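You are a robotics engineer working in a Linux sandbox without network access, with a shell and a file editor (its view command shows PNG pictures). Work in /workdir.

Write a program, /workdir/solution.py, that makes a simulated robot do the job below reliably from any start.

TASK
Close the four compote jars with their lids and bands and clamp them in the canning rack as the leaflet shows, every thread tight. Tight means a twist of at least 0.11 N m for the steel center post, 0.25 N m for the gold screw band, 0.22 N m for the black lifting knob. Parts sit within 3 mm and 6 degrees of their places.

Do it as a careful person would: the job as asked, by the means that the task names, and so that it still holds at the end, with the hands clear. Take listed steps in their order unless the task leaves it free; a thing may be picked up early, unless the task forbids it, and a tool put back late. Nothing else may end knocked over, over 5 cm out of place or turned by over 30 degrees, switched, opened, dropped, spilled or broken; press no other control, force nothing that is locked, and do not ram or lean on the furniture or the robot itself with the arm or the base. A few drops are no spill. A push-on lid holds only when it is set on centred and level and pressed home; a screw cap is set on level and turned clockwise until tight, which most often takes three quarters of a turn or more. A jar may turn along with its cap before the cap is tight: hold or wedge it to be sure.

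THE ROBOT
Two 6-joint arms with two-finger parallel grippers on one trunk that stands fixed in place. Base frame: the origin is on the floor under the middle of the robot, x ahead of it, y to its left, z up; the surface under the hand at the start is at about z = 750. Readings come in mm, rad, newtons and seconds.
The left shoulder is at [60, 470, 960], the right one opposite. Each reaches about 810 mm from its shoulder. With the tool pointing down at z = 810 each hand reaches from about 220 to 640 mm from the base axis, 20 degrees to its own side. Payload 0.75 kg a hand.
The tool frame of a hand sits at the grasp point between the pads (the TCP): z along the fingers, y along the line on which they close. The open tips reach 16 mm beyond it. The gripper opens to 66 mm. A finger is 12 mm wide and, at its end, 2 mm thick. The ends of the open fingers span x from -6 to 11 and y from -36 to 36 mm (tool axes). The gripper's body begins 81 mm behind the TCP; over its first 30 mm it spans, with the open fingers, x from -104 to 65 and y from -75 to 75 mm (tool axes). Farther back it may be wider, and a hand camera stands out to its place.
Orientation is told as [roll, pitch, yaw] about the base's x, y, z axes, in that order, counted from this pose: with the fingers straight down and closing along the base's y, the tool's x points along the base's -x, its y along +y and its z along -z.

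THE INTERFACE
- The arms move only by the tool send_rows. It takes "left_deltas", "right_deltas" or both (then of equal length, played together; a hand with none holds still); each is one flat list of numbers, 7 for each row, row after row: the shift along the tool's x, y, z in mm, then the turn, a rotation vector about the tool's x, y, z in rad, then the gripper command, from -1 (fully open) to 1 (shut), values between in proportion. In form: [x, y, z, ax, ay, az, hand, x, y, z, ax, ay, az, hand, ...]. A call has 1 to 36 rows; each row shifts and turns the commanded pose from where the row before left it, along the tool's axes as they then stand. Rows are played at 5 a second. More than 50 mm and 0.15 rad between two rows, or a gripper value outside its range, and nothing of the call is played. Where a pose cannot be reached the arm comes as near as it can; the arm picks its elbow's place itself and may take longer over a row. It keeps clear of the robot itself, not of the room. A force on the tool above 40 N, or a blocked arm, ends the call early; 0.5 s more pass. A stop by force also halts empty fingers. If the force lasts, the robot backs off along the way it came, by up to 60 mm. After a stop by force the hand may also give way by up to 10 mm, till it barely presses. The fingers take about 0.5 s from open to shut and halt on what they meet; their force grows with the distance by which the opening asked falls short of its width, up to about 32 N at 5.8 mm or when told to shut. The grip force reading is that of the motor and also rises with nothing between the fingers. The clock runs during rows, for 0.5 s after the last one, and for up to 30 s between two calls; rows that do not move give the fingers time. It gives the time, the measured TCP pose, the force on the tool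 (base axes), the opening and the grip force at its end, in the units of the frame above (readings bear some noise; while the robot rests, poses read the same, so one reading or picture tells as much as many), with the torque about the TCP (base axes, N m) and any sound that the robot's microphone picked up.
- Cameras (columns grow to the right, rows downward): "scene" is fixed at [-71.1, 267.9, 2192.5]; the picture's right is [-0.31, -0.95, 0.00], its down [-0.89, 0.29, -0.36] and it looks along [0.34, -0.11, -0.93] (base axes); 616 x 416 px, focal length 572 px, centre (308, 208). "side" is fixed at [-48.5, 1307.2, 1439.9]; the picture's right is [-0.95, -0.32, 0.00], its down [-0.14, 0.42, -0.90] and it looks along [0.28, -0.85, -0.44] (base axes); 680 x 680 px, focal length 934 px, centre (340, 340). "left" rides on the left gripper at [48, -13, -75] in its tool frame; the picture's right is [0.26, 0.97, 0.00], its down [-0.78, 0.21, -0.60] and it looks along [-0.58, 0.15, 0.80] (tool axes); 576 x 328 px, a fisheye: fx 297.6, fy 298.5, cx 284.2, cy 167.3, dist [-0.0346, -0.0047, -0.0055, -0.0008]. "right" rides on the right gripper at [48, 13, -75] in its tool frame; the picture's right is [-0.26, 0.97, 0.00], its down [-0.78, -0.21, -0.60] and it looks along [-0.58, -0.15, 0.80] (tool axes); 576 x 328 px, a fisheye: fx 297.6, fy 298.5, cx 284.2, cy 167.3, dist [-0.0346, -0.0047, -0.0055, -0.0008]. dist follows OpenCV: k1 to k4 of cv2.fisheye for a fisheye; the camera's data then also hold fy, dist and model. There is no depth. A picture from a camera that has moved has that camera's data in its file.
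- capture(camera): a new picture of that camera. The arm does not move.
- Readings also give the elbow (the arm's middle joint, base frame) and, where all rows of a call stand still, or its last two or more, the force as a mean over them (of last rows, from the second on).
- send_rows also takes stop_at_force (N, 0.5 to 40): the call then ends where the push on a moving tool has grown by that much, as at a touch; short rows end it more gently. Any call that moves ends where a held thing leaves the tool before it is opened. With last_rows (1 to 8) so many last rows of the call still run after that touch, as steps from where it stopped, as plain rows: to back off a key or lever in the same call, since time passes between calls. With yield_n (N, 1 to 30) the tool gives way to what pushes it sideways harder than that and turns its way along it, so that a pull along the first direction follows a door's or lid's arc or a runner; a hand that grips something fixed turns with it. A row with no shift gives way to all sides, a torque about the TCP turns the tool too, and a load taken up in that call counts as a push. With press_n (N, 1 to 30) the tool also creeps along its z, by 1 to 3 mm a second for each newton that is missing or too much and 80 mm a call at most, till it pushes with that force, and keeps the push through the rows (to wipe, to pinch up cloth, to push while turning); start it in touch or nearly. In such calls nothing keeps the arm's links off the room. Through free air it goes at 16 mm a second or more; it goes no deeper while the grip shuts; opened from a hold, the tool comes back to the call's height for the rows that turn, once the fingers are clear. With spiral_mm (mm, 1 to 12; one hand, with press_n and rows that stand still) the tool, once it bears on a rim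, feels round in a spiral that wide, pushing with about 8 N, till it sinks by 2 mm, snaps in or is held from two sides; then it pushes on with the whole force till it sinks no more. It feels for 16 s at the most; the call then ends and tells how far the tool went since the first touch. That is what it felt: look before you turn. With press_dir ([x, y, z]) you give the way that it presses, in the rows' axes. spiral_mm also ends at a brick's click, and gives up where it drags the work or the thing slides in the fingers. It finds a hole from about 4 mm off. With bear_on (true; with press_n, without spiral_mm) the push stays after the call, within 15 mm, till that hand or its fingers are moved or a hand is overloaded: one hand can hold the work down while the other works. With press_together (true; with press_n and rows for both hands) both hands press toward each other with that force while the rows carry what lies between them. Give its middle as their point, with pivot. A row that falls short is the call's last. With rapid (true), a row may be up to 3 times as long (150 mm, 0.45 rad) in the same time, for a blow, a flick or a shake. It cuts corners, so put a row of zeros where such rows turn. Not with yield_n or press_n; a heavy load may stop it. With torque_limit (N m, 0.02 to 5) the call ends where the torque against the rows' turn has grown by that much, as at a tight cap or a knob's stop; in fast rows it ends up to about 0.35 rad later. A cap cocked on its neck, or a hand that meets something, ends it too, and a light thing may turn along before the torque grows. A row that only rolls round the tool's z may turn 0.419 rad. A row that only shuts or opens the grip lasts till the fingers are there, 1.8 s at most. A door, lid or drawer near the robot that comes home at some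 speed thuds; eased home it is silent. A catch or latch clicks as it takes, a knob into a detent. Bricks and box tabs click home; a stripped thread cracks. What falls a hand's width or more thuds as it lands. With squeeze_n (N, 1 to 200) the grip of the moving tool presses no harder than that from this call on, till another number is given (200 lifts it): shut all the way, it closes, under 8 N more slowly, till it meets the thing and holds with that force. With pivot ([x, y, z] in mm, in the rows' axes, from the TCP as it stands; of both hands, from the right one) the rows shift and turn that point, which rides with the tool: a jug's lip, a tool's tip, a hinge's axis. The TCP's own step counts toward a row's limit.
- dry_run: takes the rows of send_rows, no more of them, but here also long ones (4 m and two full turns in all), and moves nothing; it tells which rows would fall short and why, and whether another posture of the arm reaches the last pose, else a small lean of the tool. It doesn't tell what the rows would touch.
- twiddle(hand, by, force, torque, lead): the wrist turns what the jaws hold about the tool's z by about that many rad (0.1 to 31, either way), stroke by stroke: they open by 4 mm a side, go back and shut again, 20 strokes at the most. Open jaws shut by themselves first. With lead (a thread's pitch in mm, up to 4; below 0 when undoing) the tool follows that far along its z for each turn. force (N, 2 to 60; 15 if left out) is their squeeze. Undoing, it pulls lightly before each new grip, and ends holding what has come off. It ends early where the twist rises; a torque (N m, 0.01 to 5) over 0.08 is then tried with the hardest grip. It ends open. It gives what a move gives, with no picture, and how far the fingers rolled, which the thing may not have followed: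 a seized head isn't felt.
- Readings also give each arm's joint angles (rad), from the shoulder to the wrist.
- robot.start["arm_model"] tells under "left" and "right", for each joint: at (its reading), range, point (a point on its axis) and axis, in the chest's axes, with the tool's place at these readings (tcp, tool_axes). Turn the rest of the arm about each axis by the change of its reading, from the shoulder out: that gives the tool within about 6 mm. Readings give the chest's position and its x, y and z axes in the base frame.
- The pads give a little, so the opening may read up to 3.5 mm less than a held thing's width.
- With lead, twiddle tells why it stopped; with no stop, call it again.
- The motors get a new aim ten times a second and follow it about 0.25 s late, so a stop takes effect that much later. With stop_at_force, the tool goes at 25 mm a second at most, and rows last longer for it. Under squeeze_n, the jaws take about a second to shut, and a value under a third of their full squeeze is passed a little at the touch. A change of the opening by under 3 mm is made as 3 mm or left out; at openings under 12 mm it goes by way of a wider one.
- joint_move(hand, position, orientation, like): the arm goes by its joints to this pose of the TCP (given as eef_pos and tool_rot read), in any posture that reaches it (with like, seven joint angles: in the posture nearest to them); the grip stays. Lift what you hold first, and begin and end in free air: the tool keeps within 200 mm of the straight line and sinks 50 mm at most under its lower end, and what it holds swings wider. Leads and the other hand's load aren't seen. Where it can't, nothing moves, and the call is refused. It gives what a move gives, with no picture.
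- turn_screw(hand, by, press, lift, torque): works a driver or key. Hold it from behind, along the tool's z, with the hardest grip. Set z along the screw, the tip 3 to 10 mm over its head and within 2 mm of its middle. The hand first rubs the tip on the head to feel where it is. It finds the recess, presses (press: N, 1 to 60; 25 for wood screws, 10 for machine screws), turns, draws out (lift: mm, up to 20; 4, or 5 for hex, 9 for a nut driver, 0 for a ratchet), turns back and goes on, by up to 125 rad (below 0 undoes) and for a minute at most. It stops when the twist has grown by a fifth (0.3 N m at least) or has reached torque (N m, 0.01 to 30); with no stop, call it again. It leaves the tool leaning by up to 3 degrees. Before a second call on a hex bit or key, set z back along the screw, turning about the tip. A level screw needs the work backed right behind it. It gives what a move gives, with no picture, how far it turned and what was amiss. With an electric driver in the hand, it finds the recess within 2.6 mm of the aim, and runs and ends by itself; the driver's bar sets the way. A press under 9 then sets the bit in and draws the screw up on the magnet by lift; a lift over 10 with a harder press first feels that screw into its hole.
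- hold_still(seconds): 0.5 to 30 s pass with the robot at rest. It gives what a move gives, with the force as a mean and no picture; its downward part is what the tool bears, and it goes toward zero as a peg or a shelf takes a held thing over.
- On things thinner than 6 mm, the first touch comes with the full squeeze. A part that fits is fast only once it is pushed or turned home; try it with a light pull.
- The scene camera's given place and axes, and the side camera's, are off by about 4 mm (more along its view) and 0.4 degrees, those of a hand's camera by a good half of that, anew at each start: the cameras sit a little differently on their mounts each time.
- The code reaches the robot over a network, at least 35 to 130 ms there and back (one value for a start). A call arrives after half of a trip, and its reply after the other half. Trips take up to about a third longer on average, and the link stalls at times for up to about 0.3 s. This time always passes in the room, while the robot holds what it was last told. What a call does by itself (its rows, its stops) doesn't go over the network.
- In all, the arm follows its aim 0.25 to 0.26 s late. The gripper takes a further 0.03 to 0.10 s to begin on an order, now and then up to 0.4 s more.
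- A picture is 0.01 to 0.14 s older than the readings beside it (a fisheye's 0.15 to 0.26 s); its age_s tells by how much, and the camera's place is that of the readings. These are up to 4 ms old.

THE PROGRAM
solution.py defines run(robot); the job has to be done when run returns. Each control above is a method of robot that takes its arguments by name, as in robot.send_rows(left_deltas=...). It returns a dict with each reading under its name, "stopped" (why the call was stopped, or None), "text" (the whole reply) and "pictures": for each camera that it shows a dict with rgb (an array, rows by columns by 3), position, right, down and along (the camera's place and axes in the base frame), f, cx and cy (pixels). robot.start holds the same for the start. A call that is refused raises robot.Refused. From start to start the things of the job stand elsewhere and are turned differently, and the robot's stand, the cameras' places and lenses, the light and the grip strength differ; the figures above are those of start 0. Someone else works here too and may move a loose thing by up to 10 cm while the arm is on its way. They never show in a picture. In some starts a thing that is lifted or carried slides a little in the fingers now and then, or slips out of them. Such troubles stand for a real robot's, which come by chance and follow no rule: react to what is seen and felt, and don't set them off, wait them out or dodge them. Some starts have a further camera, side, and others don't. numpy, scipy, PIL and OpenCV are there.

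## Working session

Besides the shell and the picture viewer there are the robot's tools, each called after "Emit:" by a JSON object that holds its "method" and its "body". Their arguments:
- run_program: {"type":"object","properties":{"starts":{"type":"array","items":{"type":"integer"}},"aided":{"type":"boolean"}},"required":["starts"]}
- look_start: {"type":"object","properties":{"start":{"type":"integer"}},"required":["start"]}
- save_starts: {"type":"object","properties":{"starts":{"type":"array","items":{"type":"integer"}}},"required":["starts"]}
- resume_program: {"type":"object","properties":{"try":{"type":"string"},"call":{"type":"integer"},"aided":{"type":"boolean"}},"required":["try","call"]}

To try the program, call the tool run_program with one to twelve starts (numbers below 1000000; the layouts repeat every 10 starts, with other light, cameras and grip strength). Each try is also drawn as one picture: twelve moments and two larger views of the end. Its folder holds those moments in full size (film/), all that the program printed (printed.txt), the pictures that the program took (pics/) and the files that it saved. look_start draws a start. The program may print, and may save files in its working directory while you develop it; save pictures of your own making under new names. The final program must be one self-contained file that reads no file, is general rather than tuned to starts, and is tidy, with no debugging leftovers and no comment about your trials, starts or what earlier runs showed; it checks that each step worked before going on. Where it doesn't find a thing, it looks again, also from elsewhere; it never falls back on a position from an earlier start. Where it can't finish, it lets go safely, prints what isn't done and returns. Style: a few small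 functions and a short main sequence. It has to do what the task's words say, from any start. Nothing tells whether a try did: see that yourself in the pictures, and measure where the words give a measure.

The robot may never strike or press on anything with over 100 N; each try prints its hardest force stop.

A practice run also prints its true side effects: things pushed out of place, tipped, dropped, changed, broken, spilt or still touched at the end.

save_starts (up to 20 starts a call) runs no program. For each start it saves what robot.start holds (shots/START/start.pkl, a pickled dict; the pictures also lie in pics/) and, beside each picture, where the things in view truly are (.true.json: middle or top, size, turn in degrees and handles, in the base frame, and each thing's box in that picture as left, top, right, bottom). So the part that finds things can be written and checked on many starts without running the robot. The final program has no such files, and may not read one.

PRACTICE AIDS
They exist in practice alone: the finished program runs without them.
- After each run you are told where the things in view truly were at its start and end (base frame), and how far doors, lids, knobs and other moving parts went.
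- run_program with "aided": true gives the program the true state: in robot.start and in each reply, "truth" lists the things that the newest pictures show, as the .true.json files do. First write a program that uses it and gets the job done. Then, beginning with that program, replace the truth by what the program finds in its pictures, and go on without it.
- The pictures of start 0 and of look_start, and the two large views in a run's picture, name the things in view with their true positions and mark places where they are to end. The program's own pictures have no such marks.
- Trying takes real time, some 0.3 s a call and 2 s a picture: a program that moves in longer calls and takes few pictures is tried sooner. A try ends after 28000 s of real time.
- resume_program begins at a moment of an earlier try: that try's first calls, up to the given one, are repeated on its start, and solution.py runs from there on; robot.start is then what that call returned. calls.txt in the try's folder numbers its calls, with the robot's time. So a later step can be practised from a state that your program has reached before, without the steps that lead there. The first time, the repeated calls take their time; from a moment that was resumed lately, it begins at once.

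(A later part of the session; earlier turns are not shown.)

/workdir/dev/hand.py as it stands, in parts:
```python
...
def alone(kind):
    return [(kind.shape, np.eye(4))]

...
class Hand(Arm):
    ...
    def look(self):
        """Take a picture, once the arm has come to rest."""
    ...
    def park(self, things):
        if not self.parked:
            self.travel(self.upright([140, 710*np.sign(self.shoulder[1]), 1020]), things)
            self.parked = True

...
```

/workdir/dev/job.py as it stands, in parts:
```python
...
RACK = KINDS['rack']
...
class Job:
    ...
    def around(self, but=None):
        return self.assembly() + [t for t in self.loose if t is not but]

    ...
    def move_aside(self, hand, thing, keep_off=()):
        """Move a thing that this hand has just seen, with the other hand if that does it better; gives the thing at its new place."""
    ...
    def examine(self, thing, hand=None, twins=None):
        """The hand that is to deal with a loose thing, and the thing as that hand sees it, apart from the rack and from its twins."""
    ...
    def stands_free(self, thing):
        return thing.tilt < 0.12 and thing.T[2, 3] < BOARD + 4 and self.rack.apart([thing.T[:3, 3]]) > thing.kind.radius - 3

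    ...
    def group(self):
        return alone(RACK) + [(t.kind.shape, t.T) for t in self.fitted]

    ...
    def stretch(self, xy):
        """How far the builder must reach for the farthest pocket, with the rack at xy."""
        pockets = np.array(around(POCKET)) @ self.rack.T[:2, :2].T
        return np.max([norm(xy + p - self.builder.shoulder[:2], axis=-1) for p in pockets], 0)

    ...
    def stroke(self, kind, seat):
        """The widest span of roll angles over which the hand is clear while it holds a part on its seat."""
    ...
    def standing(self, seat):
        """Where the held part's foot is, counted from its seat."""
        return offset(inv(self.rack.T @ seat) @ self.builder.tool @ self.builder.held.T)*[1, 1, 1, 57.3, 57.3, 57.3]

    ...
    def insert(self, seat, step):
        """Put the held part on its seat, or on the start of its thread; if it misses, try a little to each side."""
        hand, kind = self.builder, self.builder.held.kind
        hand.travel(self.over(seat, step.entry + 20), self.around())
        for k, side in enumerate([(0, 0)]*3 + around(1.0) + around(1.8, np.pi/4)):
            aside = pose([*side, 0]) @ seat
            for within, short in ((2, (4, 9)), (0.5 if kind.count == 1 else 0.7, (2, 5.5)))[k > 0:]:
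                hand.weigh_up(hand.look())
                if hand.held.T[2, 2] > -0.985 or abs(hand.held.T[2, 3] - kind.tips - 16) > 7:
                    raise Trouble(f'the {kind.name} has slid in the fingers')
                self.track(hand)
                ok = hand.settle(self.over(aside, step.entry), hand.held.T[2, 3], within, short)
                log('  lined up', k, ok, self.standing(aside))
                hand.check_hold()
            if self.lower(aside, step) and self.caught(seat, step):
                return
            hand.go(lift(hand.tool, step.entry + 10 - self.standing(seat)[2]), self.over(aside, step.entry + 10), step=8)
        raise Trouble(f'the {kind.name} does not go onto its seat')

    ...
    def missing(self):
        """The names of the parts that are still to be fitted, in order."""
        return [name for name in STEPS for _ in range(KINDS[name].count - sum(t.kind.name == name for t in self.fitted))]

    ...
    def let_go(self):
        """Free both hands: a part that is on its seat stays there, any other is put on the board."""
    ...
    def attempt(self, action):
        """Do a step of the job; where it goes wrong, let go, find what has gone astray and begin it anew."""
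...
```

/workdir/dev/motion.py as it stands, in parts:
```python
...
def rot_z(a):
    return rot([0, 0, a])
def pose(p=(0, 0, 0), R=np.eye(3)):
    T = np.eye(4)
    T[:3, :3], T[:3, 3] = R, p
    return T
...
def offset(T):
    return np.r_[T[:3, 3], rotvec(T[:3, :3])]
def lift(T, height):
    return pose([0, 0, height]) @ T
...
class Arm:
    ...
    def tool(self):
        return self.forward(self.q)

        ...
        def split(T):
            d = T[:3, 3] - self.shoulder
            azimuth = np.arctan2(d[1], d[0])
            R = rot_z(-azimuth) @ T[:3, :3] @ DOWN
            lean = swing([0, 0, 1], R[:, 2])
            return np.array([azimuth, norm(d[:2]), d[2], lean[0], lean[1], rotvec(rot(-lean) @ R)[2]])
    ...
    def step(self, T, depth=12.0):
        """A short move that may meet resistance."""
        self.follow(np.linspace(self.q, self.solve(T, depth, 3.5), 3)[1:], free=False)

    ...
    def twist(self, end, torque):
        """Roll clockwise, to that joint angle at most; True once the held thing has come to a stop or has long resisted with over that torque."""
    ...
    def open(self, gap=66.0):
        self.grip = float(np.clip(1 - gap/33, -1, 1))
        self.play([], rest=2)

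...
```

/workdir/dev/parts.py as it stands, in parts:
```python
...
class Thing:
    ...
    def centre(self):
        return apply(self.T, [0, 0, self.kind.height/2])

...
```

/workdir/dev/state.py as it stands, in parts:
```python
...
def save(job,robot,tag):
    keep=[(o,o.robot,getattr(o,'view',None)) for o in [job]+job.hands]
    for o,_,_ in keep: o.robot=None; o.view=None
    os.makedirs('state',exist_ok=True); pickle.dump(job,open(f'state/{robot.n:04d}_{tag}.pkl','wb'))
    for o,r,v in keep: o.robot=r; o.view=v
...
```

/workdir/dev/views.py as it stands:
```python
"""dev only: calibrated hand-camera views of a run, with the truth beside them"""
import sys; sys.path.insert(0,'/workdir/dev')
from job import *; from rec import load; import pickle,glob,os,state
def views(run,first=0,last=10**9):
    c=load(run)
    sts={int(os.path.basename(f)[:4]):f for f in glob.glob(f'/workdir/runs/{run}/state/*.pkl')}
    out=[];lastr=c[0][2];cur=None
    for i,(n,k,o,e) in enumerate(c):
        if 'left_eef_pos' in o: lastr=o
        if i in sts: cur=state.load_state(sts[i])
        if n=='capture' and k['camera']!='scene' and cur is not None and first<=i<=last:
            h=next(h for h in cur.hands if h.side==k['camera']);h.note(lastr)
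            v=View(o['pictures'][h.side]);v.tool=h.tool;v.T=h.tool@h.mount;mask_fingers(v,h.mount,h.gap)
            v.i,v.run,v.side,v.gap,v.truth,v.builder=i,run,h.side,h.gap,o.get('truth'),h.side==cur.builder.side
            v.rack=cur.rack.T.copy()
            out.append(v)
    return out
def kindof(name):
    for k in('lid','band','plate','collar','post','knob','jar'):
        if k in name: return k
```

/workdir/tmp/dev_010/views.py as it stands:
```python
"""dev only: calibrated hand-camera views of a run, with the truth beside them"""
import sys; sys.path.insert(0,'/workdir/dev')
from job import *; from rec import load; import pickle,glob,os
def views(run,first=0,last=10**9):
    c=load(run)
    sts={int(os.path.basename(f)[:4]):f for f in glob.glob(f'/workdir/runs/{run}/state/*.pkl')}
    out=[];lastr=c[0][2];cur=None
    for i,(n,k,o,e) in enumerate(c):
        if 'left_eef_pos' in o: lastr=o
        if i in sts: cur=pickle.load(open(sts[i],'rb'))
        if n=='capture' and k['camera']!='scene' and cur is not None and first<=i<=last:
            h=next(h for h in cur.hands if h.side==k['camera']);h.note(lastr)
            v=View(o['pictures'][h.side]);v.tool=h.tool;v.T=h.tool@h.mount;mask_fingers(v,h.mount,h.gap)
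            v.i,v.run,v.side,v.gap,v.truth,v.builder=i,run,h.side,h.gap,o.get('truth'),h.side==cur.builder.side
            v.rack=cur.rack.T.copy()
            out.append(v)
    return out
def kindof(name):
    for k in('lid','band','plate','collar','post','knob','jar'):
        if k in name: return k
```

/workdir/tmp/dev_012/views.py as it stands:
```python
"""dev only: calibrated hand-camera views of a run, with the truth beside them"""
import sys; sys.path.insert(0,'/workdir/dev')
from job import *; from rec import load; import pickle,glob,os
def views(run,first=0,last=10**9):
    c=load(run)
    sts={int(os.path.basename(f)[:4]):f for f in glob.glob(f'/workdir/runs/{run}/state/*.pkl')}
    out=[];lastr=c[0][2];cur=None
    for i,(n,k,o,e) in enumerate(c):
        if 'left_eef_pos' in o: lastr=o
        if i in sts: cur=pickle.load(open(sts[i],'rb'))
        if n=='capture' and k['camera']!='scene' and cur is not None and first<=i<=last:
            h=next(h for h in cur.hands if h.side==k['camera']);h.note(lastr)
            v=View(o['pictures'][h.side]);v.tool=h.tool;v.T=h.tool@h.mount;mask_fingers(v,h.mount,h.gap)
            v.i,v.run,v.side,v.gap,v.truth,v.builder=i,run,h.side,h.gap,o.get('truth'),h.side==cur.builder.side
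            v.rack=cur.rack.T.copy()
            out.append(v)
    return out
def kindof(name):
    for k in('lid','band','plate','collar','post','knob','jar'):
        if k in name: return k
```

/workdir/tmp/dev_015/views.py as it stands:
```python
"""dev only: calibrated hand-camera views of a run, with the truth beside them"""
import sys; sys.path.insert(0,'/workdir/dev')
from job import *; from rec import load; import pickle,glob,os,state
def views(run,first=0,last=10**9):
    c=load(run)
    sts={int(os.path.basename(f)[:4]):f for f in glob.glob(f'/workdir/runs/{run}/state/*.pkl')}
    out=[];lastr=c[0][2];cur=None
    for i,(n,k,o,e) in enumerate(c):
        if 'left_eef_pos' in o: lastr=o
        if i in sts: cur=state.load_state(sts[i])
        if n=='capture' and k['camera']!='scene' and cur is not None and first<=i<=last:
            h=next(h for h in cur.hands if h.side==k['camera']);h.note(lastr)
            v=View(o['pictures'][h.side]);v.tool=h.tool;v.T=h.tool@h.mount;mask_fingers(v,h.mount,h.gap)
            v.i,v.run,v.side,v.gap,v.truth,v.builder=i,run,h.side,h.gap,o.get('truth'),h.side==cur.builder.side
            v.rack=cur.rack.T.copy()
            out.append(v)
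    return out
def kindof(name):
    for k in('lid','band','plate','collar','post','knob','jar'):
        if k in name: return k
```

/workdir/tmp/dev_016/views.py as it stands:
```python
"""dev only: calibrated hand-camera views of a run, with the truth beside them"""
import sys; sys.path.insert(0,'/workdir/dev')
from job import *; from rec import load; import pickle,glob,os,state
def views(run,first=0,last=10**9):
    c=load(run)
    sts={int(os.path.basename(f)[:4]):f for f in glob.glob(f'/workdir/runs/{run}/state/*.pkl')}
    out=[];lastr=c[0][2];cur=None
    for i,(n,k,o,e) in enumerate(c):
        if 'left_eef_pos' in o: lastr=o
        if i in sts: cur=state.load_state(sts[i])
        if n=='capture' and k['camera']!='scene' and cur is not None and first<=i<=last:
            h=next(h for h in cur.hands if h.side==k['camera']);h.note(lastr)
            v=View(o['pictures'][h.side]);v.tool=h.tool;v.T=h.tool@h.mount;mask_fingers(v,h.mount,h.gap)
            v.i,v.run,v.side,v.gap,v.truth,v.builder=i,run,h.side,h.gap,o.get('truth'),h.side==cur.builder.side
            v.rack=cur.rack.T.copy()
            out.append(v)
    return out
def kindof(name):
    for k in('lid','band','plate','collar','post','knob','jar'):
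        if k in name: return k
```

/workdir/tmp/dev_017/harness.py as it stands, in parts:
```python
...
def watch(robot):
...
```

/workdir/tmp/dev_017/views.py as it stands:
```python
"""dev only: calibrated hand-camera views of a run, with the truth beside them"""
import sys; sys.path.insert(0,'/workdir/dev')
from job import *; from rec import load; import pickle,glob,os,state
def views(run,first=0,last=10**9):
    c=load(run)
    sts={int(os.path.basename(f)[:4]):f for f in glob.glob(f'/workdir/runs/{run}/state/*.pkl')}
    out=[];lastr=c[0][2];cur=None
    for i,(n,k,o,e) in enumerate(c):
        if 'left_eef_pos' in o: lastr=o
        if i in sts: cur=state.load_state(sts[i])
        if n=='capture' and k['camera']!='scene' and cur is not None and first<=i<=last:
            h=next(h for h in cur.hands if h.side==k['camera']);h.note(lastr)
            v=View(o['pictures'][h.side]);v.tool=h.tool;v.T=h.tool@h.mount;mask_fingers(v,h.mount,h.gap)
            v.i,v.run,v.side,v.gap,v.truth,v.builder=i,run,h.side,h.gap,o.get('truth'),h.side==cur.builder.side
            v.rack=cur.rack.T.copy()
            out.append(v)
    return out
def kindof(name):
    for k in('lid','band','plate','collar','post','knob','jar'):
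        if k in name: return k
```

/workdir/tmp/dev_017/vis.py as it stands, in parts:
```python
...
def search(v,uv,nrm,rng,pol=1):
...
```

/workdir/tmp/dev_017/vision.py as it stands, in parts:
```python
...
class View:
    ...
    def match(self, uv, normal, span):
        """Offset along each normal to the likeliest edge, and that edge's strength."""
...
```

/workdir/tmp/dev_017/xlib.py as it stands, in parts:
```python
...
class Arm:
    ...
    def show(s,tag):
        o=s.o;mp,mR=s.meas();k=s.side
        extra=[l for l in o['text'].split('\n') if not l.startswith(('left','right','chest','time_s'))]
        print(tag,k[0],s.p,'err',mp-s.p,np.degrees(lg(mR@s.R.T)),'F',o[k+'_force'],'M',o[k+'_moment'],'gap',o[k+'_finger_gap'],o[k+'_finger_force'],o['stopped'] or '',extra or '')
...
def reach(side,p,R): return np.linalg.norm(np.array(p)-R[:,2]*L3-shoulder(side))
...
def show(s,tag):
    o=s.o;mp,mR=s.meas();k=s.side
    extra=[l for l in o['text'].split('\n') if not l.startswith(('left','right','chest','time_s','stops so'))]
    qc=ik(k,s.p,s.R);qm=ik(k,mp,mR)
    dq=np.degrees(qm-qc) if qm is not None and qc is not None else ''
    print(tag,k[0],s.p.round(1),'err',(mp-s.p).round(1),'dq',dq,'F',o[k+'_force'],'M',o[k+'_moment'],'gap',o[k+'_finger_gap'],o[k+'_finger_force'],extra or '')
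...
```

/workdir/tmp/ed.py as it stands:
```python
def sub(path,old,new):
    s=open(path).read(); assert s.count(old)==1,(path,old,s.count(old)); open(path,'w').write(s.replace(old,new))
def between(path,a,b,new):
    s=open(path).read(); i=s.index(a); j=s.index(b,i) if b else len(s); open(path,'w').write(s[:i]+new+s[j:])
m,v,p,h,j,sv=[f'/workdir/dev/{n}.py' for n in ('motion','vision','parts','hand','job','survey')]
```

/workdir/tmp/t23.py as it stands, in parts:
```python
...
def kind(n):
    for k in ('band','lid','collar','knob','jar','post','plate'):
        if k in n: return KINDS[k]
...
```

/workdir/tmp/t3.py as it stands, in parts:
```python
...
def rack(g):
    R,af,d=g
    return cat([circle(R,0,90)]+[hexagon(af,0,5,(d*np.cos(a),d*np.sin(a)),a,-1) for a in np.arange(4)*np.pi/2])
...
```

```bash
cd /workdir; grep -l Traceback runs/01[3-7]*/log.txt | while read f; do echo $f $(grep -A40 Traceback $f | grep -v "^ \|Traceback\|^$" | head -1 | cut -c1-100); done
cat > solution.py <<'E'
import sys; sys.path.insert(0,'/workdir/dev')
from job import *; from rec import *; import dbg, traceback, state, harness, builtins
def run(robot):
    robot=dbg.robot=Rec(robot)
    import job as J; J.print=lambda *a: log('  print',*a)
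    try: main(robot)
    except Exception: log(traceback.format_exc()); print(traceback.format_exc()[-200:])
def main(robot):
    import job as J
    harness.watch(robot)
    job=Job(robot);job.attempt(job.prepare);state.save(job,robot,'prepared')
    tr=[t for t in robot.start['truth'] if harness.kindof(t['name']) and (t['tilt']>3 or t['foot_top_z'][0]<758)]
    for t in tr:
        k=KINDS[harness.kindof(t['name'])];log('=== edge',t['name'],t['centre'],t['tilt'])
        job.lost=min((x for x in job.loose if x.kind is k),key=lambda x:norm(x.centre-t['centre']))
        def go():
            hand,thing=job.examine(th)
            for _ in range(3):
                if job.stands_free(thing) and thing.T[2,3]>BOARD-5: return
                hand,thing=job.examine(job.move_aside(hand,thing))
        th,job.lost=job.lost,None
        try: go()
        except Trouble as e: log('!!!',e);job.let_go();job.lost=None
    if job.stretch(job.rack.centre[:2])<=582:
        l0=J.lift;J.lift=lambda T,h:l0(T,17 if h==8 else h)
        job.attempt(job.fit)
    for h in job.hands: h.park(job.around())
    log('=== done')
E
rm -rf tmp/dev_019; cp -r dev tmp/dev_019
```

```text
runs/013_start44/log.txt hand.Trouble: a step failed again and again
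runs/013_start48/log.txt hand.Trouble: a step failed again and again
runs/013_start49/log.txt hand.Trouble: a step failed again and again
runs/017_start48/log.txt hand.Trouble: a step failed again and again
runs/017_start78/log.txt hand.Trouble: a step failed again and again
runs/017_start83/log.txt hand.Trouble: a step failed again and again
```

Emit:
{"method": "run_program", "body": {"starts": [78,79,80,83,85,86,87,84], "aided": true}}

```text
start 78: the program ran to its end; ended at 180 s after 75 calls; force stops 0; side effects: none; picture: runs/019_start78/film.png
truly, at the start (base frame, mm): apple compote jar middle [653.0, 405.0, 793.0], turned -156.0 degrees; glass jar lid middle [312.0, -198.0, 766.0], turned -98.0 degrees; blueberry compote jar middle [526.0, 528.0, 793.0], turned -6.0 degrees; glass jar lid middle [595.0, -86.0, 769.0], turned -179.0 degrees; apple compote jar middle [347.0, 202.0, 793.0], turned 36.0 degrees; glass jar lid middle [626.0, 35.0, 769.0], turned -156.0 degrees; blueberry compote jar middle [367.0, 391.0, 793.0], turned -142.0 degrees; glass jar lid middle [325.0, -107.0, 769.0], turned -164.0 degrees; hold-down plate middle [381.0, 598.0, 769.0], turned 87.0 degrees; red collar middle [466.0, 332.0, 768.0], turned -144.0 degrees; steel center post middle [378.0, 120.0, 810.0], turned -90.0 degrees; gold screw band middle [470.0, 10.0, 772.0], turned 9.0 degrees; gold screw band middle [338.0, 50.0, 772.0], turned 96.0 degrees; gold screw band middle [414.0, -138.0, 772.0], turned 82.0 degrees; gold screw band middle [516.0, -200.0, 772.0], turned 104.0 degrees; black lifting knob middle [588.0, -178.0, 774.0], turned -61.0 degrees
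truly, at the end (base frame, mm): apple compote jar middle [653.0, 405.0, 793.0], turned -156.0 degrees; glass jar lid middle [408.0, 28.0, 769.0], turned 79.0 degrees; blueberry compote jar middle [526.0, 528.0, 793.0], turned -6.0 degrees; glass jar lid middle [595.0, -86.0, 769.0], turned -179.0 degrees; apple compote jar middle [347.0, 202.0, 793.0], turned 36.0 degrees; glass jar lid middle [626.0, 35.0, 769.0], turned -156.0 degrees; blueberry compote jar middle [367.0, 391.0, 793.0], turned -142.0 degrees; glass jar lid middle [325.0, -107.0, 769.0], turned -164.0 degrees; hold-down plate middle [381.0, 598.0, 769.0], turned 87.0 degrees; red collar middle [466.0, 332.0, 768.0], turned -144.0 degrees; steel center post middle [378.0, 120.0, 810.0], turned -90.0 degrees; gold screw band middle [470.0, 10.0, 772.0], turned 9.0 degrees; gold screw band middle [338.0, 50.0, 772.0], turned 96.0 degrees; gold screw band middle [414.0, -138.0, 772.0], turned 82.0 degrees; gold screw band middle [516.0, -200.0, 772.0], turned 104.0 degrees; black lifting knob middle [588.0, -178.0, 774.0], turned -61.0 degrees

start 79: the program ran to its end; ended at 299 s after 160 calls; force stops 0; side effects: none; picture: runs/019_start79/film.png
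truly, at the start (base frame, mm): apple compote jar middle [464.0, 112.0, 793.0], turned -64.0 degrees; glass jar lid middle [310.0, -344.0, 765.0], turned 51.0 degrees; blueberry compote jar middle [350.0, 240.0, 793.0], turned -84.0 degrees; glass jar lid middle [309.0, -52.0, 764.0], turned 122.0 degrees; apple compote jar middle [595.0, 117.0, 793.0], turned 44.0 degrees; glass jar lid middle [623.0, -330.0, 769.0], turned -36.0 degrees; blueberry compote jar middle [369.0, 334.0, 793.0], turned 113.0 degrees; glass jar lid middle [346.0, -226.0, 769.0], turned 91.0 degrees; hold-down plate middle [593.0, 344.0, 769.0], turned 139.0 degrees; red collar middle [568.0, -144.0, 768.0], turned 114.0 degrees; steel center post middle [378.0, -80.0, 810.0], turned -90.0 degrees; gold screw band middle [468.0, -170.0, 772.0], turned -90.0 degrees; gold screw band middle [427.0, -280.0, 772.0], turned -124.0 degrees; gold screw band middle [574.0, -232.0, 772.0], turned -161.0 degrees; gold screw band middle [324.0, -448.0, 767.0], turned 93.0 degrees; black lifting knob middle [540.0, -453.0, 763.0], turned -95.0 degrees
truly, at the end (base frame, mm): apple compote jar middle [464.0, 112.0, 793.0], turned -64.0 degrees; glass jar lid middle [487.0, -343.0, 769.0], turned 46.0 degrees; blueberry compote jar middle [350.0, 240.0, 793.0], turned -84.0 degrees; glass jar lid middle [395.0, -148.0, 769.0], turned 149.0 degrees; apple compote jar middle [595.0, 117.0, 793.0], turned 44.0 degrees; glass jar lid middle [623.0, -330.0, 769.0], turned -36.0 degrees; blueberry compote jar middle [369.0, 334.0, 793.0], turned 113.0 degrees; glass jar lid middle [346.0, -226.0, 769.0], turned 91.0 degrees; hold-down plate middle [593.0, 344.0, 769.0], turned 139.0 degrees; red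 collar middle [568.0, -144.0, 768.0], turned 114.0 degrees; steel center post middle [378.0, -80.0, 810.0], turned -90.0 degrees; gold screw band middle [468.0, -170.0, 772.0], turned -90.0 degrees; gold screw band middle [427.0, -280.0, 772.0], turned -124.0 degrees; gold screw band middle [574.0, -232.0, 772.0], turned -161.0 degrees; gold screw band middle [396.0, -360.0, 772.0], turned 66.0 degrees; black lifting knob middle [554.0, -313.0, 774.0], turned -73.0 degrees

start 80: the program ran to its end; ended at 592 s after 341 calls; force stops 0; side effects: none; picture: runs/019_start80/film.png
truly, at the start (base frame, mm): apple compote jar middle [665.0, 163.0, 775.0], turned -96.0 degrees; glass jar lid middle [439.0, -73.0, 769.0], turned 128.0 degrees; blueberry compote jar middle [374.0, 544.0, 793.0], turned -70.0 degrees; glass jar lid middle [260.0, 181.0, 765.0], turned -81.0 degrees; apple compote jar middle [414.0, 300.0, 793.0], turned 28.0 degrees; glass jar lid middle [284.0, -42.0, 769.0], turned 140.0 degrees; blueberry compote jar middle [326.0, 285.0, 793.0], turned 56.0 degrees; glass jar lid middle [284.0, -254.0, 769.0], turned 4.0 degrees; hold-down plate middle [570.0, 380.0, 769.0], turned 67.0 degrees; red collar middle [279.0, 16.0, 768.0], turned 108.0 degrees; steel center post middle [328.0, 70.0, 810.0], turned -90.0 degrees; gold screw band middle [511.0, -141.0, 772.0], turned 88.0 degrees; gold screw band middle [542.0, -250.0, 772.0], turned -64.0 degrees; gold screw band middle [364.0, -15.0, 772.0], turned -99.0 degrees; gold screw band middle [341.0, -180.0, 772.0], turned 64.0 degrees; black lifting knob middle [572.0, -124.0, 774.0], turned 73.0 degrees
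truly, at the end (base frame, mm): apple compote jar middle [448.0, 414.0, 793.0], turned 156.0 degrees; glass jar lid middle [439.0, -73.0, 769.0], turned 128.0 degrees; blueberry compote jar middle [374.0, 544.0, 793.0], turned -70.0 degrees; glass jar lid middle [355.0, 207.0, 769.0], turned -124.0 degrees; apple compote jar middle [414.0, 300.0, 793.0], turned 28.0 degrees; glass jar lid middle [284.0, -42.0, 769.0], turned 140.0 degrees; blueberry compote jar middle [326.0, 285.0, 793.0], turned 56.0 degrees; glass jar lid middle [284.0, -254.0, 769.0], turned 4.0 degrees; hold-down plate middle [570.0, 380.0, 769.0], turned 67.0 degrees; red collar middle [279.0, 16.0, 768.0], turned 108.0 degrees; steel center post middle [469.0, 137.0, 830.0], turned 27.0 degrees; gold screw band middle [511.0, -141.0, 772.0], turned 88.0 degrees; gold screw band middle [542.0, -250.0, 772.0], turned -64.0 degrees; gold screw band middle [364.0, -15.0, 772.0], turned -99.0 degrees; gold screw band middle [341.0, -180.0, 772.0], turned 64.0 degrees; black lifting knob middle [572.0, -124.0, 774.0], turned 73.0 degrees

start 83: the program ran to its end; ended at 325 s after 158 calls; force stops 0; side effects: none; picture: runs/019_start83/film.png
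truly, at the start (base frame, mm): apple compote jar middle [481.0, 287.0, 793.0], turned 119.0 degrees; glass jar lid middle [270.0, 73.0, 769.0], turned 132.0 degrees; blueberry compote jar middle [322.0, 252.0, 793.0], turned 99.0 degrees; glass jar lid middle [381.0, -39.0, 769.0], turned -1.0 degrees; apple compote jar middle [371.0, 517.0, 793.0], turned -88.0 degrees; glass jar lid middle [331.0, -150.0, 769.0], turned 95.0 degrees; blueberry compote jar middle [655.0, 251.0, 781.0], turned 97.0 degrees; glass jar lid middle [342.0, -269.0, 769.0], turned 108.0 degrees; hold-down plate middle [549.0, 453.0, 769.0], turned -57.0 degrees; red collar middle [258.0, 136.0, 762.0], turned 63.0 degrees; steel center post middle [328.0, 70.0, 810.0], turned -90.0 degrees; gold screw band middle [272.0, -4.0, 772.0], turned -96.0 degrees; gold screw band middle [457.0, -48.0, 772.0], turned -122.0 degrees; gold screw band middle [417.0, -134.0, 772.0], turned 107.0 degrees; gold screw band middle [519.0, -271.0, 772.0], turned 15.0 degrees; black lifting knob middle [582.0, -154.0, 774.0], turned -62.0 degrees
truly, at the end (base frame, mm): apple compote jar middle [481.0, 287.0, 793.0], turned 119.0 degrees; glass jar lid middle [270.0, 73.0, 769.0], turned 132.0 degrees; blueberry compote jar middle [322.0, 252.0, 793.0], turned 99.0 degrees; glass jar lid middle [381.0, -39.0, 769.0], turned -1.0 degrees; apple compote jar middle [371.0, 517.0, 793.0], turned -88.0 degrees; glass jar lid middle [331.0, -150.0, 769.0], turned 95.0 degrees; blueberry compote jar middle [433.0, 365.0, 793.0], turned 120.0 degrees; glass jar lid middle [342.0, -269.0, 769.0], turned 108.0 degrees; hold-down plate middle [549.0, 453.0, 769.0], turned -57.0 degrees; red collar middle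 [569.0, 241.0, 768.0], turned 145.0 degrees; steel center post middle [460.0, 136.0, 830.0], turned 32.0 degrees; gold screw band middle [272.0, -4.0, 772.0], turned -96.0 degrees; gold screw band middle [457.0, -48.0, 772.0], turned -122.0 degrees; gold screw band middle [417.0, -134.0, 772.0], turned 107.0 degrees; gold screw band middle [519.0, -271.0, 772.0], turned 15.0 degrees; black lifting knob middle [582.0, -154.0, 774.0], turned -62.0 degrees

start 85: the program ran to its end; ended at 511 s after 241 calls; force stops 0; side effects: none; picture: runs/019_start85/film.png
truly, at the start (base frame, mm): apple compote jar middle [597.0, 298.0, 793.0], turned -20.0 degrees; glass jar lid middle [259.0, 57.0, 765.0], turned 26.0 degrees; blueberry compote jar middle [428.0, 298.0, 793.0], turned 114.0 degrees; glass jar lid middle [260.0, 171.0, 765.0], turned -155.0 degrees; apple compote jar middle [326.0, 523.0, 793.0], turned 26.0 degrees; glass jar lid middle [545.0, -179.0, 769.0], turned 19.0 degrees; blueberry compote jar middle [294.0, 342.0, 793.0], turned 89.0 degrees; glass jar lid middle [323.0, -297.0, 765.0], turned 79.0 degrees; hold-down plate middle [499.0, 448.0, 769.0], turned -99.0 degrees; red collar middle [370.0, -38.0, 768.0], turned -124.0 degrees; steel center post middle [328.0, 70.0, 810.0], turned -90.0 degrees; gold screw band middle [456.0, 0.0, 772.0], turned -102.0 degrees; gold screw band middle [260.0, -100.0, 770.0], turned -1.0 degrees; gold screw band middle [514.0, -265.0, 772.0], turned 159.0 degrees; gold screw band middle [451.0, -157.0, 772.0], turned -171.0 degrees; black lifting knob middle [272.0, -32.0, 774.0], turned -137.0 degrees
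truly, at the end (base frame, mm): apple compote jar middle [597.0, 298.0, 793.0], turned -20.0 degrees; glass jar lid middle [367.0, 22.0, 769.0], turned 45.0 degrees; blueberry compote jar middle [428.0, 298.0, 793.0], turned 114.0 degrees; glass jar lid middle [365.0, 226.0, 769.0], turned 155.0 degrees; apple compote jar middle [326.0, 523.0, 793.0], turned 26.0 degrees; glass jar lid middle [545.0, -179.0, 769.0], turned 19.0 degrees; blueberry compote jar middle [294.0, 342.0, 793.0], turned 89.0 degrees; glass jar lid middle [308.0, 26.0, 769.0], turned -53.0 degrees; hold-down plate middle [499.0, 448.0, 769.0], turned -99.0 degrees; red collar middle [370.0, -38.0, 768.0], turned -124.0 degrees; steel center post middle [460.0, 139.0, 830.0], turned -51.0 degrees; gold screw band middle [456.0, 0.0, 772.0], turned -102.0 degrees; gold screw band middle [310.0, 139.0, 772.0], turned -90.0 degrees; gold screw band middle [514.0, -265.0, 772.0], turned 159.0 degrees; gold screw band middle [451.0, -157.0, 772.0], turned -171.0 degrees; black lifting knob middle [272.0, -32.0, 774.0], turned -137.0 degrees

start 86: the program ran to its end; ended at 167 s after 67 calls; force stops 0; side effects: none; picture: runs/019_start86/film.png
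truly, at the start (base frame, mm): apple compote jar middle [329.0, 104.0, 793.0], turned 117.0 degrees; glass jar lid middle [358.0, -362.0, 769.0], turned 23.0 degrees; blueberry compote jar middle [352.0, 316.0, 793.0], turned -66.0 degrees; glass jar lid middle [432.0, -189.0, 769.0], turned 165.0 degrees; apple compote jar middle [331.0, 416.0, 793.0], turned 149.0 degrees; glass jar lid middle [321.0, -189.0, 769.0], turned -91.0 degrees; blueberry compote jar middle [365.0, 231.0, 793.0], turned -164.0 degrees; glass jar lid middle [609.0, -308.0, 769.0], turned -102.0 degrees; hold-down plate middle [545.0, 254.0, 769.0], turned 113.0 degrees; red collar middle [359.0, -299.0, 768.0], turned -112.0 degrees; steel center post middle [378.0, -30.0, 810.0], turned -90.0 degrees; gold screw band middle [623.0, -98.0, 772.0], turned -96.0 degrees; gold screw band middle [564.0, -375.0, 772.0], turned 90.0 degrees; gold screw band middle [480.0, -405.0, 768.0], turned 104.0 degrees; gold screw band middle [559.0, -212.0, 772.0], turned -100.0 degrees; black lifting knob middle [536.0, -298.0, 774.0], turned 31.0 degrees
truly, at the end (base frame, mm): apple compote jar middle [329.0, 104.0, 793.0], turned 117.0 degrees; glass jar lid middle [358.0, -362.0, 769.0], turned 23.0 degrees; blueberry compote jar middle [352.0, 316.0, 793.0], turned -66.0 degrees; glass jar lid middle [432.0, -189.0, 769.0], turned 165.0 degrees; apple compote jar middle [331.0, 416.0, 793.0], turned 149.0 degrees; glass jar lid middle [321.0, -189.0, 769.0], turned -91.0 degrees; blueberry compote jar middle [365.0, 231.0, 793.0], turned -164.0 degrees; glass jar lid middle [609.0, -308.0, 769.0], turned -102.0 degrees; hold-down plate middle [545.0, 254.0, 769.0], turned 113.0 degrees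; red collar middle [359.0, -299.0, 768.0], turned -112.0 degrees; steel center post middle [378.0, -30.0, 810.0], turned -90.0 degrees; gold screw band middle [623.0, -98.0, 772.0], turned -96.0 degrees; gold screw band middle [564.0, -375.0, 772.0], turned 90.0 degrees; gold screw band middle [377.0, 39.0, 772.0], turned 171.0 degrees; gold screw band middle [559.0, -212.0, 772.0], turned -100.0 degrees; black lifting knob middle [536.0, -298.0, 774.0], turned 31.0 degrees

start 87: the program ran to its end; ended at 143 s after 60 calls; force stops 0; side effects: none; picture: runs/019_start87/film.png
truly, at the start (base frame, mm): apple compote jar middle [319.0, -196.0, 793.0], turned -178.0 degrees; glass jar lid middle [440.0, 12.0, 769.0], turned 124.0 degrees; blueberry compote jar middle [410.0, 129.0, 793.0], turned -113.0 degrees; glass jar lid middle [360.0, -94.0, 769.0], turned 159.0 degrees; apple compote jar middle [320.0, 143.0, 793.0], turned -37.0 degrees; glass jar lid middle [536.0, -492.0, 769.0], turned 4.0 degrees; blueberry compote jar middle [492.0, 220.0, 793.0], turned -157.0 degrees; glass jar lid middle [350.0, -505.0, 769.0], turned 108.0 degrees; hold-down plate middle [651.0, 171.0, 769.0], turned -54.0 degrees; red collar middle [525.0, -347.0, 768.0], turned 13.0 degrees; steel center post middle [378.0, -180.0, 810.0], turned -90.0 degrees; gold screw band middle [508.0, -279.0, 772.0], turned 163.0 degrees; gold screw band middle [313.0, -312.0, 771.0], turned -89.0 degrees; gold screw band middle [592.0, -428.0, 772.0], turned -88.0 degrees; gold screw band middle [466.0, -458.0, 772.0], turned -176.0 degrees; black lifting knob middle [580.0, -331.0, 774.0], turned 60.0 degrees
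truly, at the end (base frame, mm): apple compote jar middle [319.0, -196.0, 793.0], turned -178.0 degrees; glass jar lid middle [440.0, 12.0, 769.0], turned 124.0 degrees; blueberry compote jar middle [410.0, 129.0, 793.0], turned -113.0 degrees; glass jar lid middle [360.0, -94.0, 769.0], turned 159.0 degrees; apple compote jar middle [320.0, 143.0, 793.0], turned -37.0 degrees; glass jar lid middle [536.0, -492.0, 769.0], turned 4.0 degrees; blueberry compote jar middle [492.0, 220.0, 793.0], turned -157.0 degrees; glass jar lid middle [350.0, -505.0, 769.0], turned 108.0 degrees; hold-down plate middle [651.0, 171.0, 769.0], turned -54.0 degrees; red collar middle [525.0, -347.0, 768.0], turned 13.0 degrees; steel center post middle [378.0, -180.0, 810.0], turned -90.0 degrees; gold screw band middle [508.0, -279.0, 772.0], turned 163.0 degrees; gold screw band middle [413.0, -314.0, 772.0], turned -66.0 degrees; gold screw band middle [592.0, -428.0, 772.0], turned -88.0 degrees; gold screw band middle [466.0, -458.0, 772.0], turned -176.0 degrees; black lifting knob middle [580.0, -331.0, 774.0], turned 60.0 degrees

start 84: the program ran to its end; ended at 240 s after 114 calls; force stops 0; side effects: none; picture: runs/019_start84/film.png
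truly, at the start (base frame, mm): apple compote jar middle [488.0, 130.0, 793.0], turned -80.0 degrees; glass jar lid middle [307.0, -27.0, 764.0], turned 20.0 degrees; blueberry compote jar middle [428.0, 214.0, 793.0], turned -157.0 degrees; glass jar lid middle [461.0, -179.0, 769.0], turned 103.0 degrees; apple compote jar middle [333.0, 369.0, 793.0], turned -119.0 degrees; glass jar lid middle [347.0, -405.0, 769.0], turned 11.0 degrees; blueberry compote jar middle [377.0, 107.0, 793.0], turned -130.0 degrees; glass jar lid middle [309.0, -195.0, 765.0], turned 171.0 degrees; hold-down plate middle [549.0, 342.0, 769.0], turned 90.0 degrees; red collar middle [308.0, -105.0, 762.0], turned -155.0 degrees; steel center post middle [378.0, -80.0, 810.0], turned -90.0 degrees; gold screw band middle [547.0, -388.0, 772.0], turned 146.0 degrees; gold screw band middle [452.0, -274.0, 772.0], turned 17.0 degrees; gold screw band middle [455.0, -354.0, 772.0], turned 1.0 degrees; gold screw band middle [544.0, -257.0, 772.0], turned 161.0 degrees; black lifting knob middle [611.0, -285.0, 774.0], turned 5.0 degrees
truly, at the end (base frame, mm): apple compote jar middle [488.0, 130.0, 793.0], turned -80.0 degrees; glass jar lid middle [537.0, -173.0, 769.0], turned -51.0 degrees; blueberry compote jar middle [428.0, 214.0, 793.0], turned -157.0 degrees; glass jar lid middle [461.0, -179.0, 769.0], turned 103.0 degrees; apple compote jar middle [333.0, 369.0, 793.0], turned -119.0 degrees; glass jar lid middle [347.0, -405.0, 769.0], turned 11.0 degrees; blueberry compote jar middle [377.0, 107.0, 793.0], turned -130.0 degrees; glass jar lid middle [393.0, -204.0, 769.0], turned -147.0 degrees; hold-down plate middle [549.0, 342.0, 769.0], turned 90.0 degrees; red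 collar middle [413.0, -109.0, 768.0], turned 172.0 degrees; steel center post middle [378.0, -80.0, 810.0], turned -90.0 degrees; gold screw band middle [547.0, -388.0, 772.0], turned 146.0 degrees; gold screw band middle [452.0, -274.0, 772.0], turned 17.0 degrees; gold screw band middle [455.0, -354.0, 772.0], turned 1.0 degrees; gold screw band middle [544.0, -257.0, 772.0], turned 161.0 degrees; black lifting knob middle [611.0, -285.0, 774.0], turned 5.0 degrees
```

```bash
cd /workdir; for s in 78 79 80 83 84 85 86 87; do echo "--$s"; grep -h "!!!\|WRONG\|pull\|apart\| deck\|held back\|settled not\|set down\|Traceback" runs/019_start$s/log.txt | grep -v "None TRUE" | cut -c1-120; done
```

```text
--78
[64]   set down [0.93 3.11 2.30] [-2.00 -1.90 5.30] axis [0.00 -0.00 1.00]
--79
[65]   set down [0.75 0.17 1.24] [2.60 -0.50 3.30] axis [-0.01 0.00 1.00]
[93]   set down [0.57 0.93 0.14] [5.40 3.00 8.60] axis [-0.02 -0.01 1.00]
[118]   set down [1.07 0.89 0.45] [-5.90 -1.50 10.9] axis [0.01 -0.00 1.00]
[153]   set down [0.17 -1.14 0.25] [0.80 0.70 6.00] axis [-0.00 0.00 1.00]
--80
[55]   set down [1.16 0.69 1.11] [-3.40 1.90 8.90] axis [-0.16 -0.99 0.00]
[77]   set down [2.47 0.77 4.98] [-4.50 1.40 10.8] axis [-0.31 -0.21 0.93]
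[104]   set down [0.02 -0.43 0.10] [-3.60 1.20 5.70] axis [-0.00 0.01 1.00]
[140]     settled not
[146]   deck [-0.81 0.50 -0.11 0.01 -0.17 -0.52] 0.92 151
[147]   pull 3.87 [6.31 2.24 5.35 -0.83 -1.39 85.1] [4.00 -2.80 -7.40]
[149]   deck [-6.84 3.80 -0.76 -0.23 -1.05 -0.37] 0.53 89
[149]   of which apart 4.51
[165]     settled not
[173]   deck [-2.49 1.39 -0.05 -0.02 -0.16 6.66] 0.99 175
[174]   pull 12.43 [4.03 1.24 12.4 -2.00 0.74 79.6] [3.90 -2.90 -7.70]
[176]   deck [-4.52 0.98 2.30 0.56 -1.70 6.90] 0.47 81
[176]   of which apart 10.10
[199]   deck [-2.95 3.58 0.09 -0.08 -0.20 17.7] 0.98 161
[200]   pull 10.88 [7.34 0.67 11.7 -1.50 1.29 79.6] [4.30 -4.10 -7.30]
[202]   deck [-5.95 4.42 0.65 0.67 -0.39 16.5] 0.46 76
[202]   of which apart 10.32
[229]   deck [-0.63 1.87 0.11 0.14 -0.77 -0.53] 0.33 51
[230]   pull 10.48 [6.25 -1.53 8.92 -3.38 1.45 110.4] [4.80 -4.80 -7.70]
[232]   deck [-1.64 2.49 1.60 -0.68 -0.93 -4.73] 0.23 34
[232]   of which apart 9.00
[251]   deck [-3.01 4.97 0.06 -0.10 0.03 0.78] 1.00 164
[252]   pull 12.13 [7.08 0.87 11.3 0.11 -0.27 -6.94] [4.90 -3.30 -7.00]
[254]   deck [-1.97 9.06 1.71 -2.54 -1.44 -6.90] 0.43 72
[254]   of which apart 10.51
[271]   deck [-6.39 4.28 -0.00 -0.09 0.05 0.93] 1.00 164
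[272]   pull 11.24 [11.1 4.87 9.65 0.77 -1.58 -6.86] [4.60 -4.10 -8.10]
[274]   deck [-11.7 10.2 0.82 1.52 2.22 -6.67] 0.36 61
[274]   of which apart 10.43
[305] !!! the post has slipped out
--83
[53]   set down [1.36 -0.10 0.51] [-3.10 1.10 8.50] axis [-0.00 0.00 1.00]
[81]   set down [-0.06 -0.60 -2.67] [-4.00 1.00 2.50] axis [-0.01 -0.00 1.00]
[113]   deck [-1.18 1.55 0.16 0.07 -0.11 0.36] 0.97 178
[114]   pull 0.27 [8.54 2.27 0.90 -2.11 -0.41 79.0] [5.60 -5.70 -2.50]
--84
[56]   set down [0.73 0.58 0.13] [-4.50 -1.60 5.70] axis [-0.01 -0.00 1.00]
[82]   set down [1.34 3.61 4.31] [-0.50 0.60 8.70] axis [-0.01 -0.01 1.00]
[107]   set down [0.34 0.19 -0.53] [-4.50 -2.80 6.20] axis [0.00 0.00 1.00]
--85
[58]   set down [1.33 -1.80 0.67] [1.50 0.10 5.50] axis [0.01 0.01 1.00]
[83]   set down [0.29 -1.02 1.39] [-1.90 0.30 7.50] axis [-0.01 0.01 1.00]
[108]   set down [1.05 0.61 0.06] [-3.60 -6.60 7.00] axis [-0.00 -0.01 1.00]
[146]   set down [-1.22 1.25 1.86] [-3.10 -6.20 5.30] axis [-0.00 -0.00 1.00]
[182]   deck [-1.11 0.39 0.27 0.01 0.19 0.13] 0.96 148
[183]   pull 4.81 [5.65 -5.23 4.75 -1.72 1.33 78.1] [5.30 -5.00 -8.70]
[185]   deck [-5.58 3.77 2.09 -1.10 0.74 0.52] 0.60 94
[185]   of which apart 2.98
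[202]   deck [-7.24 4.19 0.43 0.08 0.17 12.1] 0.99 161
[203]   pull 6.29 [8.95 -6.69 4.92 -1.54 2.64 79.7] [5.60 -5.10 -8.10]
[205]   deck [-8.91 7.26 6.61 2.11 -0.34 13.1] 0.99 161
[205]   of which apart 0.12
--86
[58]   set down [4.31 -1.04 1.16] [1.60 0.90 8.80] axis [-0.01 -0.01 1.00]
--87
[53]   set down [2.52 0.75 1.20] [-3.40 -2.00 6.40] axis [-0.00 -0.00 1.00]
```

```bash
cd /workdir; cat > tmp/t77.py <<'E'
import sys; sys.path.insert(0,'/workdir/dev')
from views import *
np.set_printoptions(precision=1,suppress=True,linewidth=200)
for run,pairs in (('019_start80',((146,149),(173,176),(199,202),(229,232),(251,254),(271,274))),('019_start85',((182,185),(202,205)))):
    V={v.i:v for v in views(run,pairs[0][0],pairs[-1][1])};rack=V[pairs[0][0]].rack
    for a,b in pairs:
        A,B=V[a],V[b];held=pose([0.5,0,50],DOWN);sc=lambda v:[(KINDS['post'].shape,v.tool@held)]
        f=search([A],alone(RACK),[rack@pose(R=rot_z(x)) for x in np.arange(-.75,.8,.06)],[3,3,3,.05,.05,.1],25,sc(A));rack=f.T
        along=B.tool@inv(A.tool)@rack;out=[]
        for g,s,r in (([rack,along],.05,8),([rack,along],.05,0),([rack,along],.06,8)):
            h=search([B],alone(RACK),g,[3,3,3,s,s,.05],r,sc(B));out.append(f'{offset(inv(rack)@h.T)*[1,1,1,57,57,57]} {h.share:.2f}')
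        print(a,round(f.share,2),offset(inv(rack)@along)*[1,1,1,57,57,57],*out,sep=' | ')
E
OMP_NUM_THREADS=1 python3 tmp/t77.py
```

```text
146 | 0.93 | [-5.1  3.7  4.4  0.7  0.9 -0.3] | [-4.7  3.5  4.3  0.5  0.6  0.1] 0.92 | [-4.7  3.5  4.3  0.5  0.6  0.1] 0.92 | [-5.3  2.5  1.4 -1.1 -0.6  0.8] 0.71
173 | 0.99 | [-0.9  0.6 12.7 -0.1 -0.1  0. ] | [-0.5  1.5 12.5  0.9 -0.5  0.7] 0.95 | [-0.5  1.5 12.5  0.9 -0.5  0.7] 0.95 | [-0.4  1.5 12.5  0.9 -0.5  0.7] 0.95
199 | 0.98 | [-2.1  2.8 11.3  0.2  0.1 -0.1] | [-1.7  3.3 11.2  0.7 -0.3  0.2] 0.96 | [-1.7  3.3 11.2  0.7 -0.3  0.2] 0.96 | [-1.7  3.3 11.2  0.7 -0.3  0.2] 0.96
229 | 0.95 | [-1.   3.5 10.8  0.3 -0.   0.1] | [ 0.4  5.  10.2  2.  -0.  -2.5] 0.63 | [-0.8  4.  10.3 -2.7 -0.5 -2.8] 0.52 | [-0.9  4.1  7.1  0.2 -2.9 -3.3] 0.67
251 | 1.0 | [-1.2  1.  12.4  0.1 -0.1 -2.1] | [-0.9  0.1 12.   1.   0.  -3.2] 0.45 | [-1.   1.1 12.2  0.  -0.2 -6.1] 1.00 | [-1.   1.1 12.2  0.  -0.2 -6.1] 1.00
271 | 1.0 | [-2.9  2.9 11.5  0.2  0.2 -1.8] | [-3.9  0.6 11.   1.3  1.8 -2.6] 0.44 | [-3.8  0.8 11.   1.2  2.  -2.4] 0.42 | [-4.1  2.4 11.2 -0.3  1.5 -6.1] 1.00
182 | 0.96 | [-5.1  4.2  5.   0.5  0.6 -0.3] | [-4.6  4.4  5.   0.7  0.2  1. ] 0.97 | [-4.6  4.4  5.   0.7  0.2  1. ] 0.97 | [-4.6  4.4  5.   0.7  0.2  1. ] 0.97
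202 | 0.99 | [-1.9  1.6  6.5  0.2  0.1 -0.1] | [-1.   3.4  6.2  2.  -0.7  1. ] 0.99 | [-0.1  1.9  9.3  0.5 -1.4  1.5] 0.58 | [-1.   3.4  6.2  2.  -0.7  1. ] 0.99
```

```bash
cd /workdir; cat > tmp/e71.py <<'E'
import sys; sys.path.insert(0,'/workdir/tmp')
from ed import *
between(j,"    def deck_height","    def insert",'''    def rack_near(self, *poses):
        """The rack's pose in a new picture, near one of these; it may hang from the held part."""
        hand, guesses = self.builder, [T @ pose(R=rot_z(a)) for T in poses for a in np.arange(-0.3, 0.31, 0.06)]
        fit = search([hand.look()], self.group(), guesses, [3, 3, 3, 0.05, 0.05, 0.08], 14, [(hand.held.kind.shape, hand.tool @ hand.held.T)])
        log('  deck', offset(inv(self.rack.T) @ fit.T)*[1, 1, 1, 57, 57, 57], fit.share, fit.count)
        show(hand.view, self.group(), fit, 'deck')
        return fit.T

    def caught(self, seat, step):
        """Give the held part its first stroke and a light pull; if its thread has caught, it stays put or takes the rack along."""
        hand = self.builder
        if not step.twist or hand.held.kind.name == 'band':
            return True
        hand.twist(self.stroke(hand.held.kind, seat)[1], step.twist)
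        rack, was = self.rack_near(self.rack.T), hand.tool
        hand.step(lift(was, 8))
        rise = hand.tool[2, 3] - was[2, 3]
        log('  pull', rise, self.standing(seat), hand.force)
        if rise > 2.5:
            rise -= (self.rack_near(rack, hand.tool @ inv(was) @ rack) - rack)[2, 3]
            log('  of which apart', rise)
            if rise < 2.5:
                hand.step(was)
        return rise < 2.5

''')
E
python3 tmp/e71.py
cat > dev/main.py <<'E'
from job import *

def run(robot):
    job = Job(robot)
    try:
        job.attempt(job.prepare)
        job.attempt(job.bring_rack)
        while job.missing():
            job.attempt(job.fit)
        print('The jars are closed and clamped in the rack.')
    except Exception as error:
        print(f'Giving up: {error}. Not fitted: {", ".join(job.missing())}.')
    job.withdraw()
E
cat > tmp/build.py <<'E'
import re,sys,ast
HEAD='''"""Close four compote jars with lids and bands and clamp them in the canning rack.

The scene camera tells roughly where the loose parts are. The hand cameras then give their exact poses, by fitting the edges
of simple solid models to the pictures; looks at the rack calibrate both arms. One arm builds, in the leaflet's order, and
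the other brings parts within its reach. Every part is looked at on its seat before the next one is fetched.
Lengths are in mm, angles in rad; a pose is a 4 x 4 matrix in the base frame unless another frame is named.
"""
from collections import namedtuple

import cv2
import numpy as np
from scipy.optimize import least_squares
from scipy.spatial.transform import Rotation
'''
TITLES=dict(motion='Moving an arm',vision='Fitting models to pictures',parts='The parts',survey='The scene from above',hand='Finding, taking and putting down',job='The job',main=None)
out=HEAD
for name,title in TITLES.items():
    lines=[l for l in open(f'/workdir/dev/{name}.py').read().split('\n') if not re.match(r'\s*(log|show)\(|from \S+ import|import |\s*miss = self.tool',l)]
    s='\n'.join(lines).strip('\n').replace('ok = hand.settle','hand.settle')
    out+='\n\n'+(f'# ---- {title} ----\n\n' if title else '')+s+'\n'
out=re.sub(r'\n+(def |class |# ---- )',r'\n\n\n\1',out)
out=re.sub(r'(# ---- .*\n)\n\n',r'\1\n',out)
L=out.split('\n');tree=ast.parse(out)
for node in reversed(tree.body):
    if isinstance(node,(ast.FunctionDef,ast.ClassDef)):
        k=node.end_lineno
        while k<len(L) and L[k]=='': k+=1
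        if k<len(L): L[node.end_lineno:k]=['','']
out='\n'.join(L);ast.parse(out)
open(sys.argv[1],'w').write(out);print(len(L),'lines; longest',max(map(len,L)))
E
python3 - <<'E'
import sys; sys.path.insert(0,'/workdir/tmp')
from ed import *
s=open(j).read().rstrip('\n')+'''

    def withdraw(self):
        """Leave both hands empty and out of the way, as far as that can be done."""
        for action in [self.let_go] + [lambda hand=hand: hand.park(self.around()) for hand in self.hands]:
            try:
                action()
            except Exception as error:
                print(error)
'''
open(j,'w').write(s)
E
python3 tmp/build.py tmp/final.py; python3 -m pyflakes tmp/final.py 2>&1 | head; grep -n "log\|show(" tmp/final.py | head
```

```text
1553 lines; longest 160
python3.13: No module named pyflakes
316:    """Red over green, green over blue and brightness, all as logarithms."""
317:    L = np.log(rgb + np.float32(12))
677:        _, labels, stats, _ = cv2.connectedComponentsWithStats(cv2.morphologyEx(np.uint8(self.brown), cv2.MORPH_OPEN, np.ones((7, 7))))
```

```bash
cd /workdir; cp tmp/sol_batch.py solution.py; sed -i 's/    for h in job.hands: h.park(job.around())/    job.withdraw()/' solution.py; cp solution.py tmp/sol_batch.py; rm -rf tmp/dev_020; cp -r dev tmp/dev_020
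```

```text
(no output)
```

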